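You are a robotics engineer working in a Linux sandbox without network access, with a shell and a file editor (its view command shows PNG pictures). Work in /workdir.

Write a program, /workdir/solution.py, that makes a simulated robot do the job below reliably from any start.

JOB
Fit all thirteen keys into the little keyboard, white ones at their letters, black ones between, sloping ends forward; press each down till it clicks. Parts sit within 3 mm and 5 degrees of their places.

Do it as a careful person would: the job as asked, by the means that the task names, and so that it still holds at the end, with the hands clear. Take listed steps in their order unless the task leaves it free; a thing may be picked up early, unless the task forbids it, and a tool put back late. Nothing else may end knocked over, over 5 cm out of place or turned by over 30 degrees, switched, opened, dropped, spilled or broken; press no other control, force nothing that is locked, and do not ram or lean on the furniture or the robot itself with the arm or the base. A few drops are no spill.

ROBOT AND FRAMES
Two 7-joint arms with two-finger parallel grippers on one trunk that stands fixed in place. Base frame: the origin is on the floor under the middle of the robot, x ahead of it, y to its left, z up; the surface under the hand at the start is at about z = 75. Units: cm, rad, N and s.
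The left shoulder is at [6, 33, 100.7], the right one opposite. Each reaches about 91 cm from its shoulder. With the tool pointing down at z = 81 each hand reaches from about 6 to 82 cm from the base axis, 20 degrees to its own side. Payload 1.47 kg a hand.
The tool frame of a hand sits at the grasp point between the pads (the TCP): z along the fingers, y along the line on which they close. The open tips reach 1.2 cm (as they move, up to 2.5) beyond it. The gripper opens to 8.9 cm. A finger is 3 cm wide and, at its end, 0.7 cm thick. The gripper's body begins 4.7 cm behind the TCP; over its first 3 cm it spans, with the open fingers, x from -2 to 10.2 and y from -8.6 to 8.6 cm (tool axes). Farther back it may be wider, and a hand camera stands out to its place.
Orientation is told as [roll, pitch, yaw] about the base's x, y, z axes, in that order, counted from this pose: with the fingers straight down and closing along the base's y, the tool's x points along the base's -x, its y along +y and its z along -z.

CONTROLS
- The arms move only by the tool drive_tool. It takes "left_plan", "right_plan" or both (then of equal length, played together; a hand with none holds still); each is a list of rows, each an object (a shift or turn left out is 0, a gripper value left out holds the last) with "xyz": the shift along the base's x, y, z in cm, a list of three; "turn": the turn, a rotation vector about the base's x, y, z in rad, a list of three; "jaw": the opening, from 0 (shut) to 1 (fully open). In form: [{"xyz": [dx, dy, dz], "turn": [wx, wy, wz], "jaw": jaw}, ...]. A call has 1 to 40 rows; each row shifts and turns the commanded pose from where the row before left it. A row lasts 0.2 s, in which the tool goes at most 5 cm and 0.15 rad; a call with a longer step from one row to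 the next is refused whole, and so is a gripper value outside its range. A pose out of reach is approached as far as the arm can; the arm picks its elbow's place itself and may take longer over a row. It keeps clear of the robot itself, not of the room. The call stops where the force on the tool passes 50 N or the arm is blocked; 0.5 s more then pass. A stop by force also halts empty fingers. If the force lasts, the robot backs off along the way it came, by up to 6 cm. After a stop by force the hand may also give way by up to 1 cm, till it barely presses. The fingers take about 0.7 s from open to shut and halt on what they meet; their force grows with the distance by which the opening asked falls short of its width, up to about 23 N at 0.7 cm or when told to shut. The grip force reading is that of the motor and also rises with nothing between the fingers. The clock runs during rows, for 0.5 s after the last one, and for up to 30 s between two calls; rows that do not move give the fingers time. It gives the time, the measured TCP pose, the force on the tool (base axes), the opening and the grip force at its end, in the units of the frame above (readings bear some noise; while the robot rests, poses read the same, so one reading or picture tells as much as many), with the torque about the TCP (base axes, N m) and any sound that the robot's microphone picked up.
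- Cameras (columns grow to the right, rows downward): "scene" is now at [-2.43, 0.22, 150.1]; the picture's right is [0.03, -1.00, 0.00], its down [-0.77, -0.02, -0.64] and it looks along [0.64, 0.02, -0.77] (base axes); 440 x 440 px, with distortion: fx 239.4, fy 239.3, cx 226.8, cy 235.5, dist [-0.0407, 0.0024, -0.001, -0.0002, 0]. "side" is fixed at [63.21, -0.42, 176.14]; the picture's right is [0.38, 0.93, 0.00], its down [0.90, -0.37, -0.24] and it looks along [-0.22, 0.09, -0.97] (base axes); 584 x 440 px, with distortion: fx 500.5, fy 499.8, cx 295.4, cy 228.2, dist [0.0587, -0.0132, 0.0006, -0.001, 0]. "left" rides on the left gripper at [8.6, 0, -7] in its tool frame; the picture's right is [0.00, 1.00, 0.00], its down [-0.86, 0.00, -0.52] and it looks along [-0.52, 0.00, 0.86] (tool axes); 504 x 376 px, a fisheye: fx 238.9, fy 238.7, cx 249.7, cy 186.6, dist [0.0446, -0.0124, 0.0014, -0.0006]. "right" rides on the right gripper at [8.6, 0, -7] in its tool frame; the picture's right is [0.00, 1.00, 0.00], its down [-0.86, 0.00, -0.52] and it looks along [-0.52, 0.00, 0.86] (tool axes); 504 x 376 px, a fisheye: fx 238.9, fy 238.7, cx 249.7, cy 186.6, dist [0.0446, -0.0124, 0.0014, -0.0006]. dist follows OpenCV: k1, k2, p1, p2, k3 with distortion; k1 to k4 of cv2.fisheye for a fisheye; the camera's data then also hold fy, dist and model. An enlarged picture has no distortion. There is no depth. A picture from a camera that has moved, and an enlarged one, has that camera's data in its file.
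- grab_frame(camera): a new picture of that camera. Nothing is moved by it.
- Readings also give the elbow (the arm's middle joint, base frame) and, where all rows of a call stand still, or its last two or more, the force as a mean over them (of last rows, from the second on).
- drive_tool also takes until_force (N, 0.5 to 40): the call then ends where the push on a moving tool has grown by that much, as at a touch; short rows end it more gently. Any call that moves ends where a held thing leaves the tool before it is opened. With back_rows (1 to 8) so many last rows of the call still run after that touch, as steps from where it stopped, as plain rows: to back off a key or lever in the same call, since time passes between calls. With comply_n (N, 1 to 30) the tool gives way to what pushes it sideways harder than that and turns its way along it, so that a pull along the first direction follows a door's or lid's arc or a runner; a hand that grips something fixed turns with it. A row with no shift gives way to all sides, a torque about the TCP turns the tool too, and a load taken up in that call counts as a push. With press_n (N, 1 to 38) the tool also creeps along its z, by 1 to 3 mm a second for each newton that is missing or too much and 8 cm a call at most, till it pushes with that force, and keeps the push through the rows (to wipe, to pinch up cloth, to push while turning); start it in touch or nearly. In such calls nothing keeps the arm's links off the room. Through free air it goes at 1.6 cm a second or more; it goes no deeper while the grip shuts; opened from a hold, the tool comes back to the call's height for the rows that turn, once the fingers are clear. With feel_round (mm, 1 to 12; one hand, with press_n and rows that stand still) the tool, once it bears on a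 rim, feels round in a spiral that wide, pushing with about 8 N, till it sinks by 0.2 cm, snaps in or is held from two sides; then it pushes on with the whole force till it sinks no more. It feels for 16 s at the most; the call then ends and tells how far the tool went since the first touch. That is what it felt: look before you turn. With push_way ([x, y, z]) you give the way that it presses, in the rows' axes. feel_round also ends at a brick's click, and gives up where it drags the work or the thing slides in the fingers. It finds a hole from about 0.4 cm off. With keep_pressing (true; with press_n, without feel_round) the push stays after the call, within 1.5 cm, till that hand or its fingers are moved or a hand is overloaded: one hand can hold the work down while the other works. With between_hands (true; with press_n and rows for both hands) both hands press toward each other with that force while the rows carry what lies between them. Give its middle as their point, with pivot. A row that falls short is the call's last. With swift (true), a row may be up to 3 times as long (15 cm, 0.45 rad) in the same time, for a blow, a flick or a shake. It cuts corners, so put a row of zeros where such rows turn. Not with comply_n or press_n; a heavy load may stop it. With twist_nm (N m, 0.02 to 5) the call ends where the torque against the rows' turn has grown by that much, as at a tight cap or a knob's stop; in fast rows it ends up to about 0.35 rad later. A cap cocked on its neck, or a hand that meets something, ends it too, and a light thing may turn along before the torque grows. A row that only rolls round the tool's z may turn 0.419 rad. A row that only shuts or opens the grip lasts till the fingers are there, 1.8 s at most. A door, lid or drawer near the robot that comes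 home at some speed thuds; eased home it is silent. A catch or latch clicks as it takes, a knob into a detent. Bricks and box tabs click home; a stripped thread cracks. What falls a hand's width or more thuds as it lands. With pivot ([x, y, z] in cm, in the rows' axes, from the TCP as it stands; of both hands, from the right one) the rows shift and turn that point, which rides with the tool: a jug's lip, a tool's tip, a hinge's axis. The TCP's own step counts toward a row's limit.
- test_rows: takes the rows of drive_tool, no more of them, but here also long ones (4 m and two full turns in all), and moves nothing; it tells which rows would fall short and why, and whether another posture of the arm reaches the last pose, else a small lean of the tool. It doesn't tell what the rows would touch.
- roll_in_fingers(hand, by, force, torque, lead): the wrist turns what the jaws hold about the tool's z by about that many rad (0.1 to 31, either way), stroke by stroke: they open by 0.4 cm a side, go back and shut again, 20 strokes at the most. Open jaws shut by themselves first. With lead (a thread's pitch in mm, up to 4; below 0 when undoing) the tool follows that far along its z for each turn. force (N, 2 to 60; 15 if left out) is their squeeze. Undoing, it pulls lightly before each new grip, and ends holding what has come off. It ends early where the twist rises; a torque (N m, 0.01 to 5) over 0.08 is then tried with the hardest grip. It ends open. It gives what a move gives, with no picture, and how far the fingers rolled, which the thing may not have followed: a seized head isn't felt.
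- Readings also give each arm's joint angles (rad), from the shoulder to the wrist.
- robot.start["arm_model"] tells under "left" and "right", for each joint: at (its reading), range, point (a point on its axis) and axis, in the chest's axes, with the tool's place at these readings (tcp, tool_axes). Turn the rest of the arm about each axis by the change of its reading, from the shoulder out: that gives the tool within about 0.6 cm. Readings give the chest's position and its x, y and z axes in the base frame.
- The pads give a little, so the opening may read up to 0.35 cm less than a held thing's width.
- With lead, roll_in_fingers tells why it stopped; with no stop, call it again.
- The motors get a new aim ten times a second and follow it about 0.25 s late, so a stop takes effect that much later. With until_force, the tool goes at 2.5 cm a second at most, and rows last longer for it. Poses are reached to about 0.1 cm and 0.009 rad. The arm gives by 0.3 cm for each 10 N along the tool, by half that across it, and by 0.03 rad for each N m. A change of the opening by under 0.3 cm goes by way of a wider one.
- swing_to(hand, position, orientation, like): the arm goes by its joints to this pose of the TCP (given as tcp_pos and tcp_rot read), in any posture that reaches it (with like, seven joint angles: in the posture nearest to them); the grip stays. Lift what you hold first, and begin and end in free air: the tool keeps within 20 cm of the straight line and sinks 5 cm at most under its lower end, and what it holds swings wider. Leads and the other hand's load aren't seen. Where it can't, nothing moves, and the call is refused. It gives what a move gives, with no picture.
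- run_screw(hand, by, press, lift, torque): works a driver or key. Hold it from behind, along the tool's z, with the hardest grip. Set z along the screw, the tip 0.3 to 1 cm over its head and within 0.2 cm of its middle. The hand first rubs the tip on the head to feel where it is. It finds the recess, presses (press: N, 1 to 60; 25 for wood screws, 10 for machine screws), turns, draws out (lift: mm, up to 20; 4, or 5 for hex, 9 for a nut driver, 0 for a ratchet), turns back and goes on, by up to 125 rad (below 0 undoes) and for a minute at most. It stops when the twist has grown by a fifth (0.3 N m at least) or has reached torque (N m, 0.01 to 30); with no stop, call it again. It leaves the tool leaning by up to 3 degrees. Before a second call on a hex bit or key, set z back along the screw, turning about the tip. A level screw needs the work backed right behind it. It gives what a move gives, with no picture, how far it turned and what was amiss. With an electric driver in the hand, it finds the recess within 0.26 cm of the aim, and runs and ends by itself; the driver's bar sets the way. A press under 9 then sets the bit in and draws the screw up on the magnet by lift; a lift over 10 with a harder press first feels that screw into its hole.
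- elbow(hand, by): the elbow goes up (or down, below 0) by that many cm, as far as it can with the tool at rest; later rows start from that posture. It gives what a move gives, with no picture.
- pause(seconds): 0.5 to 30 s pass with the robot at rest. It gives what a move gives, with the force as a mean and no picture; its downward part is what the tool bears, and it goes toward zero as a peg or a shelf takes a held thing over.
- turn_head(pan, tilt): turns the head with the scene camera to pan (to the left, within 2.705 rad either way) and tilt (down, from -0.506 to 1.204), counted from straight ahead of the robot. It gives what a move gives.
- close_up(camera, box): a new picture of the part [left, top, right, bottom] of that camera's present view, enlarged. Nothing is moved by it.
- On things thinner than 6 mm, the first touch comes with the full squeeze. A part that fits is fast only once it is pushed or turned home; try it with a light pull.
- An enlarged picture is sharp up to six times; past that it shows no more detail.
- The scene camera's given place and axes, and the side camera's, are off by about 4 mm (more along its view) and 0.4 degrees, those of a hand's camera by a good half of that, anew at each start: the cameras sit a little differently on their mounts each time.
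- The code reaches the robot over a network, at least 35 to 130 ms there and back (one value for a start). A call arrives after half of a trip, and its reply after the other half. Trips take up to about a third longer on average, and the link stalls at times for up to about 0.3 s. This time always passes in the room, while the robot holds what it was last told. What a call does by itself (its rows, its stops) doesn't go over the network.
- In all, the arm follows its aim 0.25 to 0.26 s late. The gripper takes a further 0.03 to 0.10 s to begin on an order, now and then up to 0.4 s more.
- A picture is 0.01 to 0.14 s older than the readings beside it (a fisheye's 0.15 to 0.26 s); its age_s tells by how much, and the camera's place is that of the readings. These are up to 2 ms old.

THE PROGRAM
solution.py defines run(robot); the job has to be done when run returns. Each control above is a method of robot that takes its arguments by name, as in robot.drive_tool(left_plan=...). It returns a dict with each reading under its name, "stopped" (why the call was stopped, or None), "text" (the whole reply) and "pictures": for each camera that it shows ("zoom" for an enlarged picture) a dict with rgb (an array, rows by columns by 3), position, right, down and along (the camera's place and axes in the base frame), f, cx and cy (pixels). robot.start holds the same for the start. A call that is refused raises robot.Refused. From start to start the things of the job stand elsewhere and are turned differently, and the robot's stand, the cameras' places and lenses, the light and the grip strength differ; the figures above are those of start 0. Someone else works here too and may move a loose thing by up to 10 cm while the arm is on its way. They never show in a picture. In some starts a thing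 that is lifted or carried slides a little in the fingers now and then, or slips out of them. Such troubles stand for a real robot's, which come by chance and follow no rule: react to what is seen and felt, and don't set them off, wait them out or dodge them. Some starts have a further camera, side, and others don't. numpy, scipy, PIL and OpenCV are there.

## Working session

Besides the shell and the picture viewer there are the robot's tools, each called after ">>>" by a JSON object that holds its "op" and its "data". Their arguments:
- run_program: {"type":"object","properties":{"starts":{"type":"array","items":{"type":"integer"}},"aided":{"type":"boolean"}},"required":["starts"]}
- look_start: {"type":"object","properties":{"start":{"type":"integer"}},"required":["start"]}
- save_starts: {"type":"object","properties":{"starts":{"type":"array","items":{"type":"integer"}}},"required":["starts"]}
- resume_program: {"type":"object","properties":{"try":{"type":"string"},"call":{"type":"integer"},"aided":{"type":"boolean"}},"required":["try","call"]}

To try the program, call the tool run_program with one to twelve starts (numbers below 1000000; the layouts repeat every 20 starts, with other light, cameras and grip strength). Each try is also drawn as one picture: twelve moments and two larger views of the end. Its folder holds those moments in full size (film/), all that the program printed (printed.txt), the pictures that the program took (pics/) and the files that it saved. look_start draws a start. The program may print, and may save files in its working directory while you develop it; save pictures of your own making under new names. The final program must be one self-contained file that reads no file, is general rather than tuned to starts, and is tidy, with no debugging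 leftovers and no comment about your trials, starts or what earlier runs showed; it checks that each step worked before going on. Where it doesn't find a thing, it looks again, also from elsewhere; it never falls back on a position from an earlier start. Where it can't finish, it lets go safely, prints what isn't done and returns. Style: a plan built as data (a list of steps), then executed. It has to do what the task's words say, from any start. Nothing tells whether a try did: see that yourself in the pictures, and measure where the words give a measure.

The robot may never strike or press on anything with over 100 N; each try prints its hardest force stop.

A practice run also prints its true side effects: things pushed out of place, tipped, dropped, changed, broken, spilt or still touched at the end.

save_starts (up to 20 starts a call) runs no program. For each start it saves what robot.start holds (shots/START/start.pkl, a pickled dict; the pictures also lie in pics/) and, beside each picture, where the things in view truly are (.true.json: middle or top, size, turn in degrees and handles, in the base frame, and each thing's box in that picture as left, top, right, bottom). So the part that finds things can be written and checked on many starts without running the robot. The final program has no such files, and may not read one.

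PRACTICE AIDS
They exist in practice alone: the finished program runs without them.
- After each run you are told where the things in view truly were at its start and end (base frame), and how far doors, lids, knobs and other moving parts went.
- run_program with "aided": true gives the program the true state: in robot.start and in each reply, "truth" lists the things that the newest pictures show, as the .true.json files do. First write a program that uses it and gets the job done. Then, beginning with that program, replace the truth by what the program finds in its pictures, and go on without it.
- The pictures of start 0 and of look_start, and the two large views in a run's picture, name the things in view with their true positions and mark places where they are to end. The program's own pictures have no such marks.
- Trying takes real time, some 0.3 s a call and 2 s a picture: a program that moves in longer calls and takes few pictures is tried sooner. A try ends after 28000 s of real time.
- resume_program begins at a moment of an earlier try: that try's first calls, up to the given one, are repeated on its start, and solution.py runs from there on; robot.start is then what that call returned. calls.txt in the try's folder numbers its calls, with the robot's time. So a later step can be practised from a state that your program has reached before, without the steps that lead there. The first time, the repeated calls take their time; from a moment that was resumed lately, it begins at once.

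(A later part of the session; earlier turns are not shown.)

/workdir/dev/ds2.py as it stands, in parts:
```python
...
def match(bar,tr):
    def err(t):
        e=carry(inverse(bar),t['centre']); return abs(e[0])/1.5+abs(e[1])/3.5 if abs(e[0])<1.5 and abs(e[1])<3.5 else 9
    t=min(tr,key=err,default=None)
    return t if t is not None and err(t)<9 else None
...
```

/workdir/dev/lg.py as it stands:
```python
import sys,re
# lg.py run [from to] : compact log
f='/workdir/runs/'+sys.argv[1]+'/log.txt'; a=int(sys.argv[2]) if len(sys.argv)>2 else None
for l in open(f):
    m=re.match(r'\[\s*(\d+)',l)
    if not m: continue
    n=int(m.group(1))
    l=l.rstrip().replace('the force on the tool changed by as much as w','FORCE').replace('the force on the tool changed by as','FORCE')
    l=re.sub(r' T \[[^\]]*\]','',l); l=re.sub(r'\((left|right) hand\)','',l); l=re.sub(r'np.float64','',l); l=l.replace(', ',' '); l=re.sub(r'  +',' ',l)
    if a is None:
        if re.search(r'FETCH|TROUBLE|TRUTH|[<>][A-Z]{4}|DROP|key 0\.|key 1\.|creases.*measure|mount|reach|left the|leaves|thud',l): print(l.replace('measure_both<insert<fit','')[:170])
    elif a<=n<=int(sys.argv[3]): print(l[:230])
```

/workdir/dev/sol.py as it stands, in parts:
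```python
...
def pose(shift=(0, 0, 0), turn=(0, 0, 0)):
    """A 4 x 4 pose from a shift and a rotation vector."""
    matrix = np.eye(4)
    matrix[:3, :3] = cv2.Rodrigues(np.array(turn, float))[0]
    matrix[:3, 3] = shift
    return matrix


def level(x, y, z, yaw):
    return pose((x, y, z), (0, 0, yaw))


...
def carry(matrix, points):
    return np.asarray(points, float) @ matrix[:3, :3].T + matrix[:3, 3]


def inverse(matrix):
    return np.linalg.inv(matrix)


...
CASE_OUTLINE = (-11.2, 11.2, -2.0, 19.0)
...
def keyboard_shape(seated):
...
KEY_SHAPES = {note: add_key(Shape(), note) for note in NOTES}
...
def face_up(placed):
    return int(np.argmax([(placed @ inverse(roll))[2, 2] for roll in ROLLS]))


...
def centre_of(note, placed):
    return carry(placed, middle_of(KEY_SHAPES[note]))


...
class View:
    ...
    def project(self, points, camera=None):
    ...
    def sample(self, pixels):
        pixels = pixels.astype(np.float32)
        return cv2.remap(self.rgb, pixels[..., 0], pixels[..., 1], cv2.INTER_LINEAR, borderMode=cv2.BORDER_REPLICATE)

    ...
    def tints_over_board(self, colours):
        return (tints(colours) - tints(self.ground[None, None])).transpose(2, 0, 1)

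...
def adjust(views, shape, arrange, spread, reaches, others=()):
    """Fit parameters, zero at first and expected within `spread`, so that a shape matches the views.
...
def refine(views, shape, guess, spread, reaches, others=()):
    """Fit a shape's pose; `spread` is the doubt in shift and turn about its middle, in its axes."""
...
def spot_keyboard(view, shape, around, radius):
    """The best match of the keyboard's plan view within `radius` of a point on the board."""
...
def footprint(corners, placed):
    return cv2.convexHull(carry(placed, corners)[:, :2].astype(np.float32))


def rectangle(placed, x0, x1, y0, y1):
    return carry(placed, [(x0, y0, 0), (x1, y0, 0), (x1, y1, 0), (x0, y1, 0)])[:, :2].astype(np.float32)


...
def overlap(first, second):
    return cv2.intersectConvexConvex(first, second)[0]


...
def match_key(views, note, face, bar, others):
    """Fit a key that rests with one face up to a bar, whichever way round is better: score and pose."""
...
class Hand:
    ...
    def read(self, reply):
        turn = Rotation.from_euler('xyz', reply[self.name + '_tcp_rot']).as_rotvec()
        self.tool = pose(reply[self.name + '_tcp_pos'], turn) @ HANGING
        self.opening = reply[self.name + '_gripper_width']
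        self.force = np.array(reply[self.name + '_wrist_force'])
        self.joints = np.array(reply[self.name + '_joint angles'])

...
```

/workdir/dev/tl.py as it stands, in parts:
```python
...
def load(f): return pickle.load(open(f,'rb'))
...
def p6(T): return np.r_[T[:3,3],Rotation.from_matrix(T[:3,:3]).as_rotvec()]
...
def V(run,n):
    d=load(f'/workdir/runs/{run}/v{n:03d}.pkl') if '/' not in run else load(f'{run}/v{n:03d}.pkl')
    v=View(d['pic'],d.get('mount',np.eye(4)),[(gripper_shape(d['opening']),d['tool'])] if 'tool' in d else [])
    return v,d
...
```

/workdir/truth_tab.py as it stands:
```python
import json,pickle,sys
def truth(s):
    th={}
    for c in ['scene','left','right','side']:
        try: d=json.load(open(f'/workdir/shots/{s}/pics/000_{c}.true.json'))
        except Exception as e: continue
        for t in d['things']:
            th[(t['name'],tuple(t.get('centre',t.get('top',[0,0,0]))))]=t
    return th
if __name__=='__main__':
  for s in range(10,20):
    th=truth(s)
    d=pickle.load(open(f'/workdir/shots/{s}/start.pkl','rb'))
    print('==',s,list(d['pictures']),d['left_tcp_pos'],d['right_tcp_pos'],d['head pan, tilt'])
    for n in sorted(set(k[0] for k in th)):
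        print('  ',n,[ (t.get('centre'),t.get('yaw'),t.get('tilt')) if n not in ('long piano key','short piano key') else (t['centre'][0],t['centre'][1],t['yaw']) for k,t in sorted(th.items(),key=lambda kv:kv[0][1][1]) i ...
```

View /workdir/view/a.png

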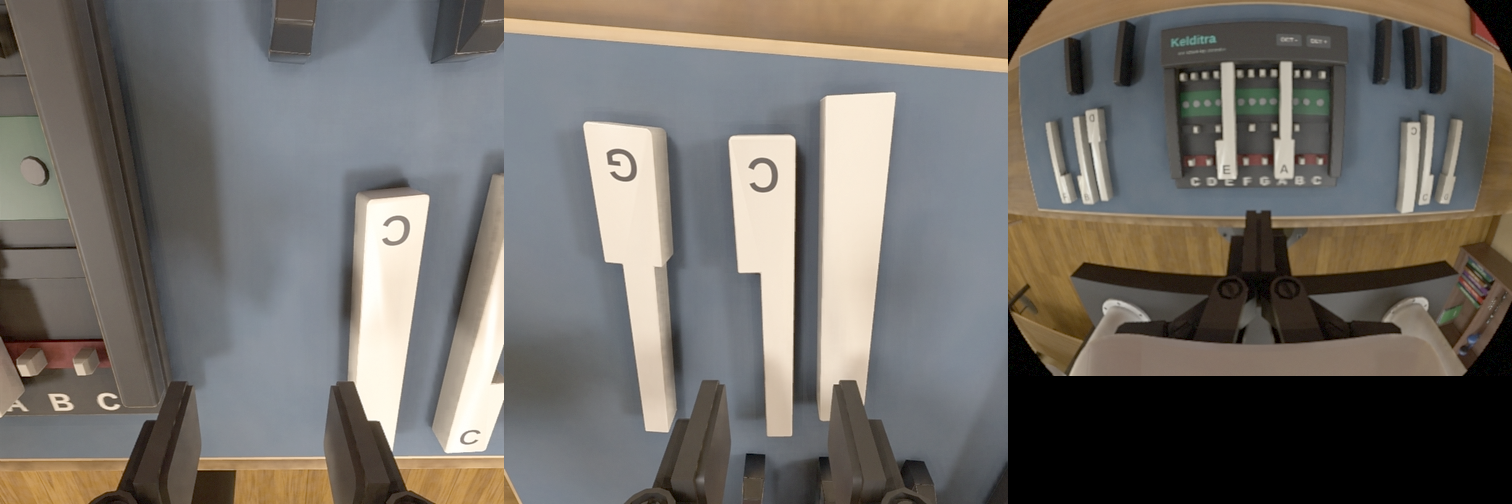

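```bash
cd /workdir/dev; cat > t23.py <<'E'
from ds2 import *
import collections,random
D=load('ident.pkl'); random.seed(1)
sel=collections.defaultdict(list); seen=set()
for o in D:
    run,kind,pics,bar,tr,r=o
    t=match(bar,tr)
    cls='F' if t is None else ('B' if 'short' in t['name'] else 'W')+(str(int(round(t['tilt']/90))) if abs(t['tilt']/90-round(t['tilt']/90))<.06 and abs(t['foot_top_z'][0]-75.8)<.3 else 'x')
    key=(run,kind,cls,tuple(np.round(bar[:2,3]/1.5)))
    if key in seen: continue
    seen.add(key); sel[cls].append(o+(t,))
print({k:len(v) for k,v in sel.items()})
def region(v,note,T):
    sh=KEY_SHAPES[note]; px=v.project(carry(T,sh.corners)).astype(np.float32)
    m=np.zeros(v.rgb.shape[:2],np.uint8); cv2.fillConvexPoly(m,cv2.convexHull(np.round(px).astype(np.int32)),1)
    s=v.focal[0]/np.linalg.norm(centre_of(note,T)-v.camera[:3,3])
    dout=ndimage.distance_transform_edt(1-m)/s; din=ndimage.distance_transform_edt(m)/s
    tn=v.tints_over_board(cv2.blur(v.rgb,(3,3)))
    ins=din>.1; ring=(dout>.1)&(dout<.6)
    key=tn[2]<-.25
    return key[ins].mean(),key[ring].mean(),*np.median(tn[:,ins],1)
out=[]
for cls in ('B0','B1','B2','Bx','F'):
    for run,kind,pics,bar,tr,r,t in random.sample(sel[cls],min(len(sel[cls]),70)):
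        if len(pics)>1 and kind=='insp' and cls=='F': continue
        v,d=V(run,pics[-1]); kn=[(keyboard_shape(d['seated']),d['keyboard'])]
        fits=[match_key([v],'C#',f,bar,kn) for f in range(4)]
        sc,T=max(fits,key=lambda f:f[0])
        ov=overlap(footprint(KEY_SHAPES['C#'].corners,T),rectangle(d['keyboard'],*CASE_OUTLINE))
        e=np.linalg.norm(centre_of('C#',T)[:2]-t['centre'][:2]) if t else -1
        out.append((cls,run,kind,pics[-1],sc,face_up(T),ov,e,*region(v,'C#',T),[f[0] for f in fits]))
pickle.dump(out,open('t23.pkl','wb'))
for cls in ('B0','B1','B2','Bx','F'):
    o=[x for x in out if x[0]==cls]
    if not o: continue
    print(cls,len(o))
    o.sort(key=lambda x:x[4]*(-1 if cls=='F' else 1))
    for x in [x for x in o if cls!='F' or x[6]<1.2][:9]: print('  ',x[1][4:],x[2],x[3],np.array(x[4:13]).round(2))
E
timeout 560 python3 t23.py
```

```text
{'W0': 211, 'B0': 103, 'F': 321, 'B1': 18, 'B2': 3, 'W2': 9, 'Wx': 6, 'W1': 10, 'Bx': 6}
B0 70
   start71 sigh 14 [ 0.32  0.    0.    0.13  0.79  0.09 -0.96  0.6  -0.51]
   start71 sigh 136 [ 0.33  2.    0.    0.06  0.8   0.09 -0.92  0.6  -0.53]
   start65 sigh 45 [ 0.35  0.    0.    0.1   0.86  0.07 -0.81  0.63 -0.53]
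   start65 sigh 44 [ 0.36  0.    0.    0.12  0.77  0.07 -0.83  0.6  -0.5 ]
   start64 sigh 23 [ 0.37  0.    0.    0.23  0.67  0.06 -0.81  0.58 -0.5 ]
   start62 sigh 103 [ 0.37  0.    0.    0.26  0.89  0.1  -0.77  0.64 -0.57]
   start76 sigh 24 [ 0.37  0.    0.    0.25  0.79  0.09 -0.86  0.57 -0.49]
   start65 sigh 35 [ 0.38  0.    0.    0.25  0.77  0.06 -0.81  0.62 -0.53]
   start64 sigh 24 [ 0.38  0.    0.    0.29  0.73  0.09 -1.11  0.43 -0.35]
B1 18
   start71 sigh 166 [ 0.39  1.    0.    0.09  0.98  0.09 -0.86  0.63 -0.54]
   start60 insp 118 [ 0.44  3.    0.    0.13  0.98  0.01 -0.76  0.55 -0.54]
   start71 sigh 196 [ 0.45  1.    0.    0.29  0.93  0.   -0.69  0.43 -0.4 ]
   start71 sigh 194 [ 0.45  1.    0.    0.06  0.95  0.23 -0.99  0.69 -0.57]
   start61 insp 698 [ 0.46  3.    0.    0.08  0.98  0.09 -1.    0.71 -0.56]
   start71 sigh 294 [ 0.47  1.    0.    0.11  0.98  0.43 -0.94  0.7  -0.54]
   start71 sigh 175 [ 0.47  1.    0.    0.05  0.99  0.01 -0.77  0.58 -0.51]
   start60 insp 104 [ 0.48  1.    0.    0.08  0.97  0.11 -0.89  0.69 -0.54]
   start71 sigh 139 [ 0.48  1.    0.    0.08  0.99  0.44 -0.93  0.66 -0.54]
B2 3
   start60 insp 103 [ 0.45  2.    0.    0.17  0.93  0.14 -0.63  0.56 -0.57]
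   start60 sigh 50 [ 0.48  2.    0.    0.03  0.85  0.01 -0.74  0.6  -0.53]
   start60 sigh 78 [ 0.57  2.    0.    0.03  0.67  0.06 -0.98  0.43 -0.39]
Bx 6
   start71 insp 201 [ 0.33  3.    0.    0.64  0.29  0.96 -0.53  0.28 -0.21]
   start71 insp 264 [ 0.35  3.    0.    0.59  0.74  0.84 -1.77  0.41 -0.31]
   start71 insp 275 [ 0.35  3.    0.    0.57  0.82  0.87 -0.48  0.34 -0.33]
   start71 sigh 263 [ 0.4   1.    0.    1.1   0.99  0.72 -0.95  0.62 -0.5 ]
   start71 sigh 198 [ 0.43  3.    0.    0.19  0.18  1.   -1.8   0.4  -0.17]
   start71 sigh 225 [ 0.44  3.    0.    0.33  0.18  0.99 -1.58  0.36 -0.17]
F 70
   start62 sigh 353 [ 0.49  0.    0.   -1.    1.    0.77 -0.13  0.98 -1.01]
   start59 sigh 217 [ 0.44  2.    0.   -1.    0.97  0.59 -0.75  0.5  -0.52]
   start62 sigh 350 [ 0.39  2.    0.   -1.    1.    0.61 -0.01  0.94 -0.97]
   start62 sigh 657 [ 0.36  2.    0.   -1.    0.96  0.62 -0.07  1.03 -1.22]
   start76 sigh 207 [ 0.35  3.    0.   -1.    0.99  0.71 -0.1   1.02 -1.21]
   start62 sigh 66 [ 0.34  1.    0.   -1.    0.98  0.68 -0.18  1.05 -1.19]
   start59 sigh 121 [ 0.33  3.    0.   -1.    0.92  0.65 -0.82  0.55 -0.55]
   start62 sigh 489 [ 0.33  2.    0.   -1.    0.25  0.52 -0.54  0.16 -0.2 ]
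   start59 sigh 200 [ 0.33  3.    0.   -1.    0.45  0.59 -1.45  0.28 -0.24]
```

```bash
cd /workdir/dev; python3 lg.py 012_start65 0 60 | grep -E "fit|TROUBLE|pic|mount|floor" | cut -c1-150 | head -40; cat > t24.py <<'E'
from tl import *
import re,os
for run in sorted(os.listdir('/workdir/runs')):
    if run<'010': continue
    L=open(f'/workdir/runs/{run}/log.txt').read()
    n=int(re.search(r'pic (\d+) \[.*keyboard_view',L).group(1))
    v,d=V(run,n); t=d['truth']; t=t['things'] if isinstance(t,dict) else t
    k=[x for x in t if x['name'].startswith('little')][0]
    K=level(*k['centre'][:2],75.8,np.radians(k['yaw']))@pose((0,-8.5,0))
    body=keyboard_shape(set())
    _,g=spot_keyboard(v,body,carry(K,(0,8.5,-.3)),3)
    e=lambda T:p6(inverse(K@pose((0,8.5,0)))@T@pose((0,8.5,0)))[[0,1,2,5]]
    a,s=refine([v],body,g,(1,1,1,0,0,.05),(.6,.4,.2,.1))
    b,s2=max((refine([v],body,g@pose((0,7,0))@level(0,0,0,y)@pose((0,-7,0)),(1,1,1,0,0,.05),(.6,.4,.3,.2,.1)) for y in (-.04,0,.04)),key=lambda f:f[1])
    print(run,e(g),e(a),round(s,2),e(b),round(s2,2))
E
python3 t24.py
```

```text
[ 3 6.1] pic 1 [145 0 385 219] look<view_of<keyboard_view
[ 3 6.1] fit confirm_keyboard<locate_keyboard<attempt body 1.0 [0.37 0.09 0.69 0. 0. 2.86]
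[ 5 17.9] floor 75.86999999999999
[ 9 29.7] pic 2 [120 0 390 207] look<view_of<keyboard_view
[ 11 34.1] pic 3 [139 0 364 225] look<view_of<keyboard_view
[ 13 36.2] pic 4 [146 0 394 215] look<view_of<keyboard_view
[ 13 36.2] TROUBLE the views of the keyboard do not agree
[ 17 46.5] pic 5 look<view_of<overview
[ 19 53.3] pic 6 [141 0 383 217] look<view_of<keyboard_view
[ 19 53.3] fit confirm_keyboard<locate_keyboard<recover body 0.8 [-0.05 0.14 0. 0. 0. 2.58]
[ 22 60.6] pic 7 [121 0 390 209] look<view_of<keyboard_view
[ 24 65.0] pic 8 [138 0 363 225] look<view_of<keyboard_view
[ 26 67.1] pic 9 [146 0 394 214] look<view_of<keyboard_view
[ 26 67.1] TROUBLE the views of the keyboard do not agree
[ 30 77.4] pic 10 look<view_of<overview
[ 32 84.1] pic 11 [142 0 384 217] look<view_of<keyboard_view
[ 32 84.1] fit confirm_keyboard<locate_keyboard<recover body 0.8 [-0.14 0.12 0. 0. 0. -2.67]
[ 35 91.5] pic 12 [118 0 391 208] look<view_of<keyboard_view
[ 37 95.8] pic 13 [139 0 365 225] look<view_of<keyboard_view
[ 39 97.9] pic 14 [146 0 394 215] look<view_of<keyboard_view
[ 39 97.9] TROUBLE the views of the keyboard do not agree
[ 43 108.3] pic 15 look<view_of<overview
[ 45 114.9] pic 16 [141 0 384 217] look<view_of<keyboard_view
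[ 45 114.9] fit confirm_keyboard<locate_keyboard<recover body 0.82 [-0.14 0.1 0. 0. 0. -2.6 ]
[ 48 122.3] pic 17 [118 0 387 208] look<view_of<keyboard_view
[ 50 126.6] pic 18 [138 0 363 227] look<view_of<keyboard_view
[ 52 128.7] pic 19 [146 0 395 214] look<view_of<keyboard_view
[ 52 128.7] TROUBLE the views of the keyboard do not agree
[ 56 139.2] pic 20 look<view_of<overview
[ 58 145.8] pic 21 [140 0 383 217] look<view_of<keyboard_view
[ 58 145.8] fit confirm_keyboard<locate_keyboard<recover body 0.8 [-0.03 0.11 0. 0. 0. 2.67]
010_start40 [-0.05 -0.4  -0.3  -0.  ] [-0.132 -0.281  0.005  0.   ] 1.0 [-0.132 -0.281  0.005  0.   ] 1.0
010_start46 [-0.05  0.3  -0.3  -0.  ] [-0.136  0.391 -0.321 -0.001] 0.99 [-0.136  0.391 -0.321 -0.001] 0.99
011_start59 [-0.05 -0.05 -0.3   0.  ] [ 0.025 -0.016 -0.203  0.004] 1.0 [ 0.025 -0.016 -0.203  0.004] 1.0
011_start60 [ 0.3 -0.4 -0.3 -0. ] [ 0.332 -0.282  0.038  0.   ] 1.0 [ 0.332 -0.282  0.038  0.   ] 1.0
012_start61 [-0.05 -0.4  -0.3  -0.  ] [ 0.061 -0.078 -0.159  0.001] 1.0 [ 0.061 -0.078 -0.159  0.001] 1.0
012_start62 [ 0.3  -0.05 -0.3  -0.  ] [ 0.35  -0.111  0.034 -0.001] 1.0 [ 0.35  -0.111  0.034 -0.001] 1.0
012_start64 [-0.05 -0.05 -0.3  -0.  ] [-0.113  0.151 -0.457  0.   ] 1.0 [-0.113  0.151 -0.457  0.   ] 1.0
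012_start65 [ 0.305  0.295 -0.3   -0.017] [0.358 0.396 0.391 0.011] 1.0 [0.358 0.396 0.391 0.011] 1.0
012_start71 [-0.048 -0.052 -0.3    0.035] [ 0.077  0.007 -0.039  0.009] 1.0 [ 0.077  0.007 -0.039  0.009] 1.0
012_start76 [-0.05  0.3  -0.3  -0.  ] [-0.121  0.225  0.004  0.001] 1.0 [-0.121  0.225  0.004  0.001] 1.0
```

```bash
cd /workdir/dev; cat > t25.py <<'E'
from tl import *
import re,os
body=keyboard_shape(set())
def cal(views,K,reaches,start=np.zeros(9)):
    def arrange(x, view):
        x=x+start
        return view.given @ pose(x[:3], x[3:6]), K @ level(*x[6:8], 0, x[8])
    spread = [0.5] * 3 + [0.01] * 3 + [1, 1, 0.02]
    x,s=adjust(views, body, arrange, spread, reaches); return x+start,s
run='012_start65'
L=open(f'/workdir/runs/{run}/log.txt').read()
print(re.findall(r'mount.*',L))
for ns in ((2,3,4),(7,8,9),(12,13,14)):
    vs=[V(run,n) for n in ns]; K=vs[0][1]['keyboard']; vs=[v for v,_ in vs]
    for r in ((0.7,0.5,0.3,0.15,0.1),(0.7,0.7,0.5,0.5,0.3,0.3,0.15,0.1),(1.0,0.7,0.5,0.3,0.15,0.1)):
        x,s=cal(vs,K,r); print(ns,len(r),x,round(s,2))
    for v in vs:
        T,s=refine([v],body,K,(1,1,1,0,0,.05),(.6,.4,.2,.1)); print('   ',p6(inverse(K)@T),round(s,2))
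E
python3 t25.py
```

```text
['mount [-0.28  0.2  -0.56  0.48  0.6  -1.42] kb [60.98  3.53 75.87]', 'mount [ 0.15  0.14  0.49 -0.06  0.29  0.18] kb [60.93  3.39 75.87]']
(2, 3, 4) 5 [ 1.306  0.045  0.47  -0.003 -0.06  -0.059 -0.288  0.104  0.021] 0.32
(2, 3, 4) 8 [ 1.779  0.242  0.293  0.002 -0.079 -0.071 -0.343  0.098  0.021] 0.35
(2, 3, 4) 6 [-0.443  0.146 -0.587  0.005  0.011 -0.006 -0.292 -0.513  0.008] 0.9
    [-0.641 -0.243 -0.608  0.     0.    -0.003] 0.99
    [-0.1   -0.046  0.54   0.     0.     0.004] 0.33
    [ 0.256 -0.003  1.188  0.     0.    -0.007] 0.28
(7, 8, 9) 5 [ 0.612 -0.119  0.675 -0.009 -0.027 -0.048 -0.261  0.032  0.034] 0.33
(7, 8, 9) 8 [ 1.445 -0.119  0.536 -0.015 -0.064 -0.062 -0.362  0.054  0.03 ] 0.33
(7, 8, 9) 6 [-0.494  0.124 -0.584  0.003  0.014 -0.013 -0.243 -0.452  0.018] 0.92
    [-0.689 -0.197 -0.584  0.     0.    -0.   ] 0.99
    [-0.113  0.02   0.647  0.     0.    -0.003] 0.32
    [ 0.225  0.043  1.307  0.     0.    -0.013] 0.28
(12, 13, 14) 5 [ 1.563  0.494  0.453  0.014 -0.077 -0.05  -0.457  0.172  0.005] 0.34
(12, 13, 14) 8 [ 1.58   0.385  0.276  0.007 -0.076 -0.056 -0.4    0.113  0.012] 0.37
(12, 13, 14) 6 [-0.442  0.113 -0.584  0.003  0.012 -0.012 -0.236 -0.503  0.017] 0.91
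    [-0.651 -0.236 -0.569  0.     0.     0.   ] 0.99
    [-0.065  0.115  0.748  0.     0.     0.011] 0.32
    [ 0.244  0.004  1.25   0.     0.    -0.013] 0.3
```

```bash
cd /workdir/dev; cat > t25.py <<'E'
from tl import *
import re,os
body=keyboard_shape(set())
def cal(views,K,reaches,start=np.zeros(9)):
    def arrange(x, view):
        x=x+start
        return view.given @ pose(x[:3], x[3:6]), K @ level(*x[6:8], 0, x[8])
    spread = [0.5] * 3 + [0.01] * 3 + [1, 1, 0.02]
    x,s=adjust(views, body, arrange, spread, reaches); return x+start,s
rng=np.random.default_rng(0)
R=[(0.7,0.5,0.3,0.15,0.1),(1.0,0.7,0.5,0.3,0.15,0.1),(1.5,1.0,0.7,0.5,0.3,0.15,0.1),(2.0,1.4,1.0,0.7,0.5,0.3,0.15,0.1)]
for run in ('012_start65','012_start71','011_start60','012_start62'):
    vs=[V(run,n) for n in (2,3,4)]; K=vs[0][1]['keyboard']; vs=[v for v,_ in vs]
    x0,s0=cal(vs,K,R[1]); print(run,x0,round(s0,2)); out=[]
    for k in range(8):
        st=x0+rng.normal(size=9)*([.35,.35,.45]+[.008]*3+[.4,.4,.012])
        out.append([cal(vs,K,r,st)[1] for r in R])
    print(np.array(out).T.round(2))
E
timeout 570 python3 t25.py
```

```text
012_start65 [-0.443  0.146 -0.587  0.005  0.011 -0.006 -0.292 -0.513  0.008] 0.9
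[[0.91 0.67 0.91 0.91 0.91 0.91 0.33 0.37]
 [0.91 0.9  0.91 0.91 0.91 0.91 0.54 0.4 ]
 [0.91 0.9  0.91 0.91 0.91 0.91 0.7  0.55]
 [0.91 0.9  0.91 0.91 0.91 0.91 0.91 0.64]]
012_start71 [ 0.004 -0.012 -0.113 -0.003 -0.001 -0.005 -0.007 -0.135  0.003] 0.99
[[0.72 0.99 0.99 0.56 0.67 0.35 0.42 0.33]
 [0.79 0.99 0.99 0.49 0.99 0.5  0.71 0.33]
 [0.98 0.99 0.99 0.41 0.99 0.38 0.99 0.32]
 [0.99 0.99 0.99 0.38 0.99 0.99 0.99 0.99]]
011_start60 [ 0.115  0.118  0.358  0.003  0.003 -0.003 -0.348  0.225  0.003] 0.81
[[0.82 0.58 0.82 0.59 0.81 0.54 0.81 0.82]
 [0.81 0.57 0.82 0.82 0.81 0.53 0.81 0.82]
 [0.81 0.57 0.82 0.82 0.81 0.53 0.81 0.82]
 [0.82 0.58 0.82 0.82 0.81 0.56 0.81 0.82]]
012_start62 [ 0.293  0.256  0.088  0.003 -0.007  0.013 -0.279  0.155 -0.014] 0.86
[[0.22 0.73 0.57 0.73 0.4  0.86 0.29 0.86]
 [0.4  0.73 0.67 0.73 0.44 0.86 0.58 0.86]
 [0.86 0.73 0.67 0.73 0.86 0.86 0.86 0.86]
 [0.86 0.64 0.67 0.73 0.86 0.86 0.86 0.86]]
```

```bash
cd /workdir/runs; grep -n -iE "trouble|not found|keyboard|confirm" 008_start39/log.txt | cut -c1-170 | tail -22; cat 008_start39/printed.txt | cut -c1-200 | tail; cd ../dev; grep -h "fit measure_both" ../runs/01*/log.txt | awk '{for(i=1;i<=NF;i++) if($i=="key"||$i=="body") print $i,$(i+1)}' | python3 -c "
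import sys,numpy as np,collections
d=collections.defaultdict(list)
for l in sys.stdin: a,b=l.split(); d[a].append(float(b))
for k,v in d.items(): print(k,len(v),np.percentile(v,[0,1,5,25,50,95]))"
```

```text
615:[508 886.5]   pic 138  look<overview<locate_keyboard
618:[511 893.3]   pic 139  look<overview<locate_keyboard
620:[513 895.5]   pic 140  look<overview<locate_keyboard
623:[516 902.0]   pic 141  look<overview<locate_keyboard
626:[519 909.0]   pic 142  look<overview<locate_keyboard
629:[522 916.1]   pic 143  look<overview<locate_keyboard
632:[525 922.7]   pic 144  look<overview<locate_keyboard
635:[528 929.1]   pic 145  look<overview<locate_keyboard
638:[531 936.0]   pic 146  look<overview<locate_keyboard
640:[533 938.3]   pic 147  look<overview<locate_keyboard
643:[536 944.6]   pic 148  look<overview<locate_keyboard
646:[539 951.5]   pic 149  look<overview<locate_keyboard
649:[542 958.5]   pic 150  look<overview<locate_keyboard
652:[545 965.4]   pic 151  look<overview<locate_keyboard
655:[548 971.7]   pic 152  look<overview<locate_keyboard
658:[551 978.5]   pic 153  look<overview<locate_keyboard
660:[553 980.8]   pic 154  look<overview<locate_keyboard
663:[556 987.1]   pic 155  look<overview<locate_keyboard
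666:[559 993.9]   pic 156  look<overview<locate_keyboard
669:[562 1001.0]   pic 157  look<overview<locate_keyboard
672:[565 1007.6]   pic 158  look<overview<locate_keyboard
675:[568 1014.0]   pic 159  look<overview<locate_keyboard
fit F# - the key is not where it was
fit F# - the keyboard was not found
fit G# - the keyboard was not found
fit G# - the keyboard was not found
fit A# - the keyboard was not found
fit A# - the keyboard was not found
withdraw - the keyboard was not found
withdraw - the keyboard was not found
Not done: F#, G#, A#, high C
robot time 1014.0 calls 568 pics 159 real 1952 cpu 44
body 87 [0.83   0.8644 0.91   0.95   0.97   0.99  ]
key 87 [0.59   0.6674 0.713  0.79   0.84   0.93  ]
```

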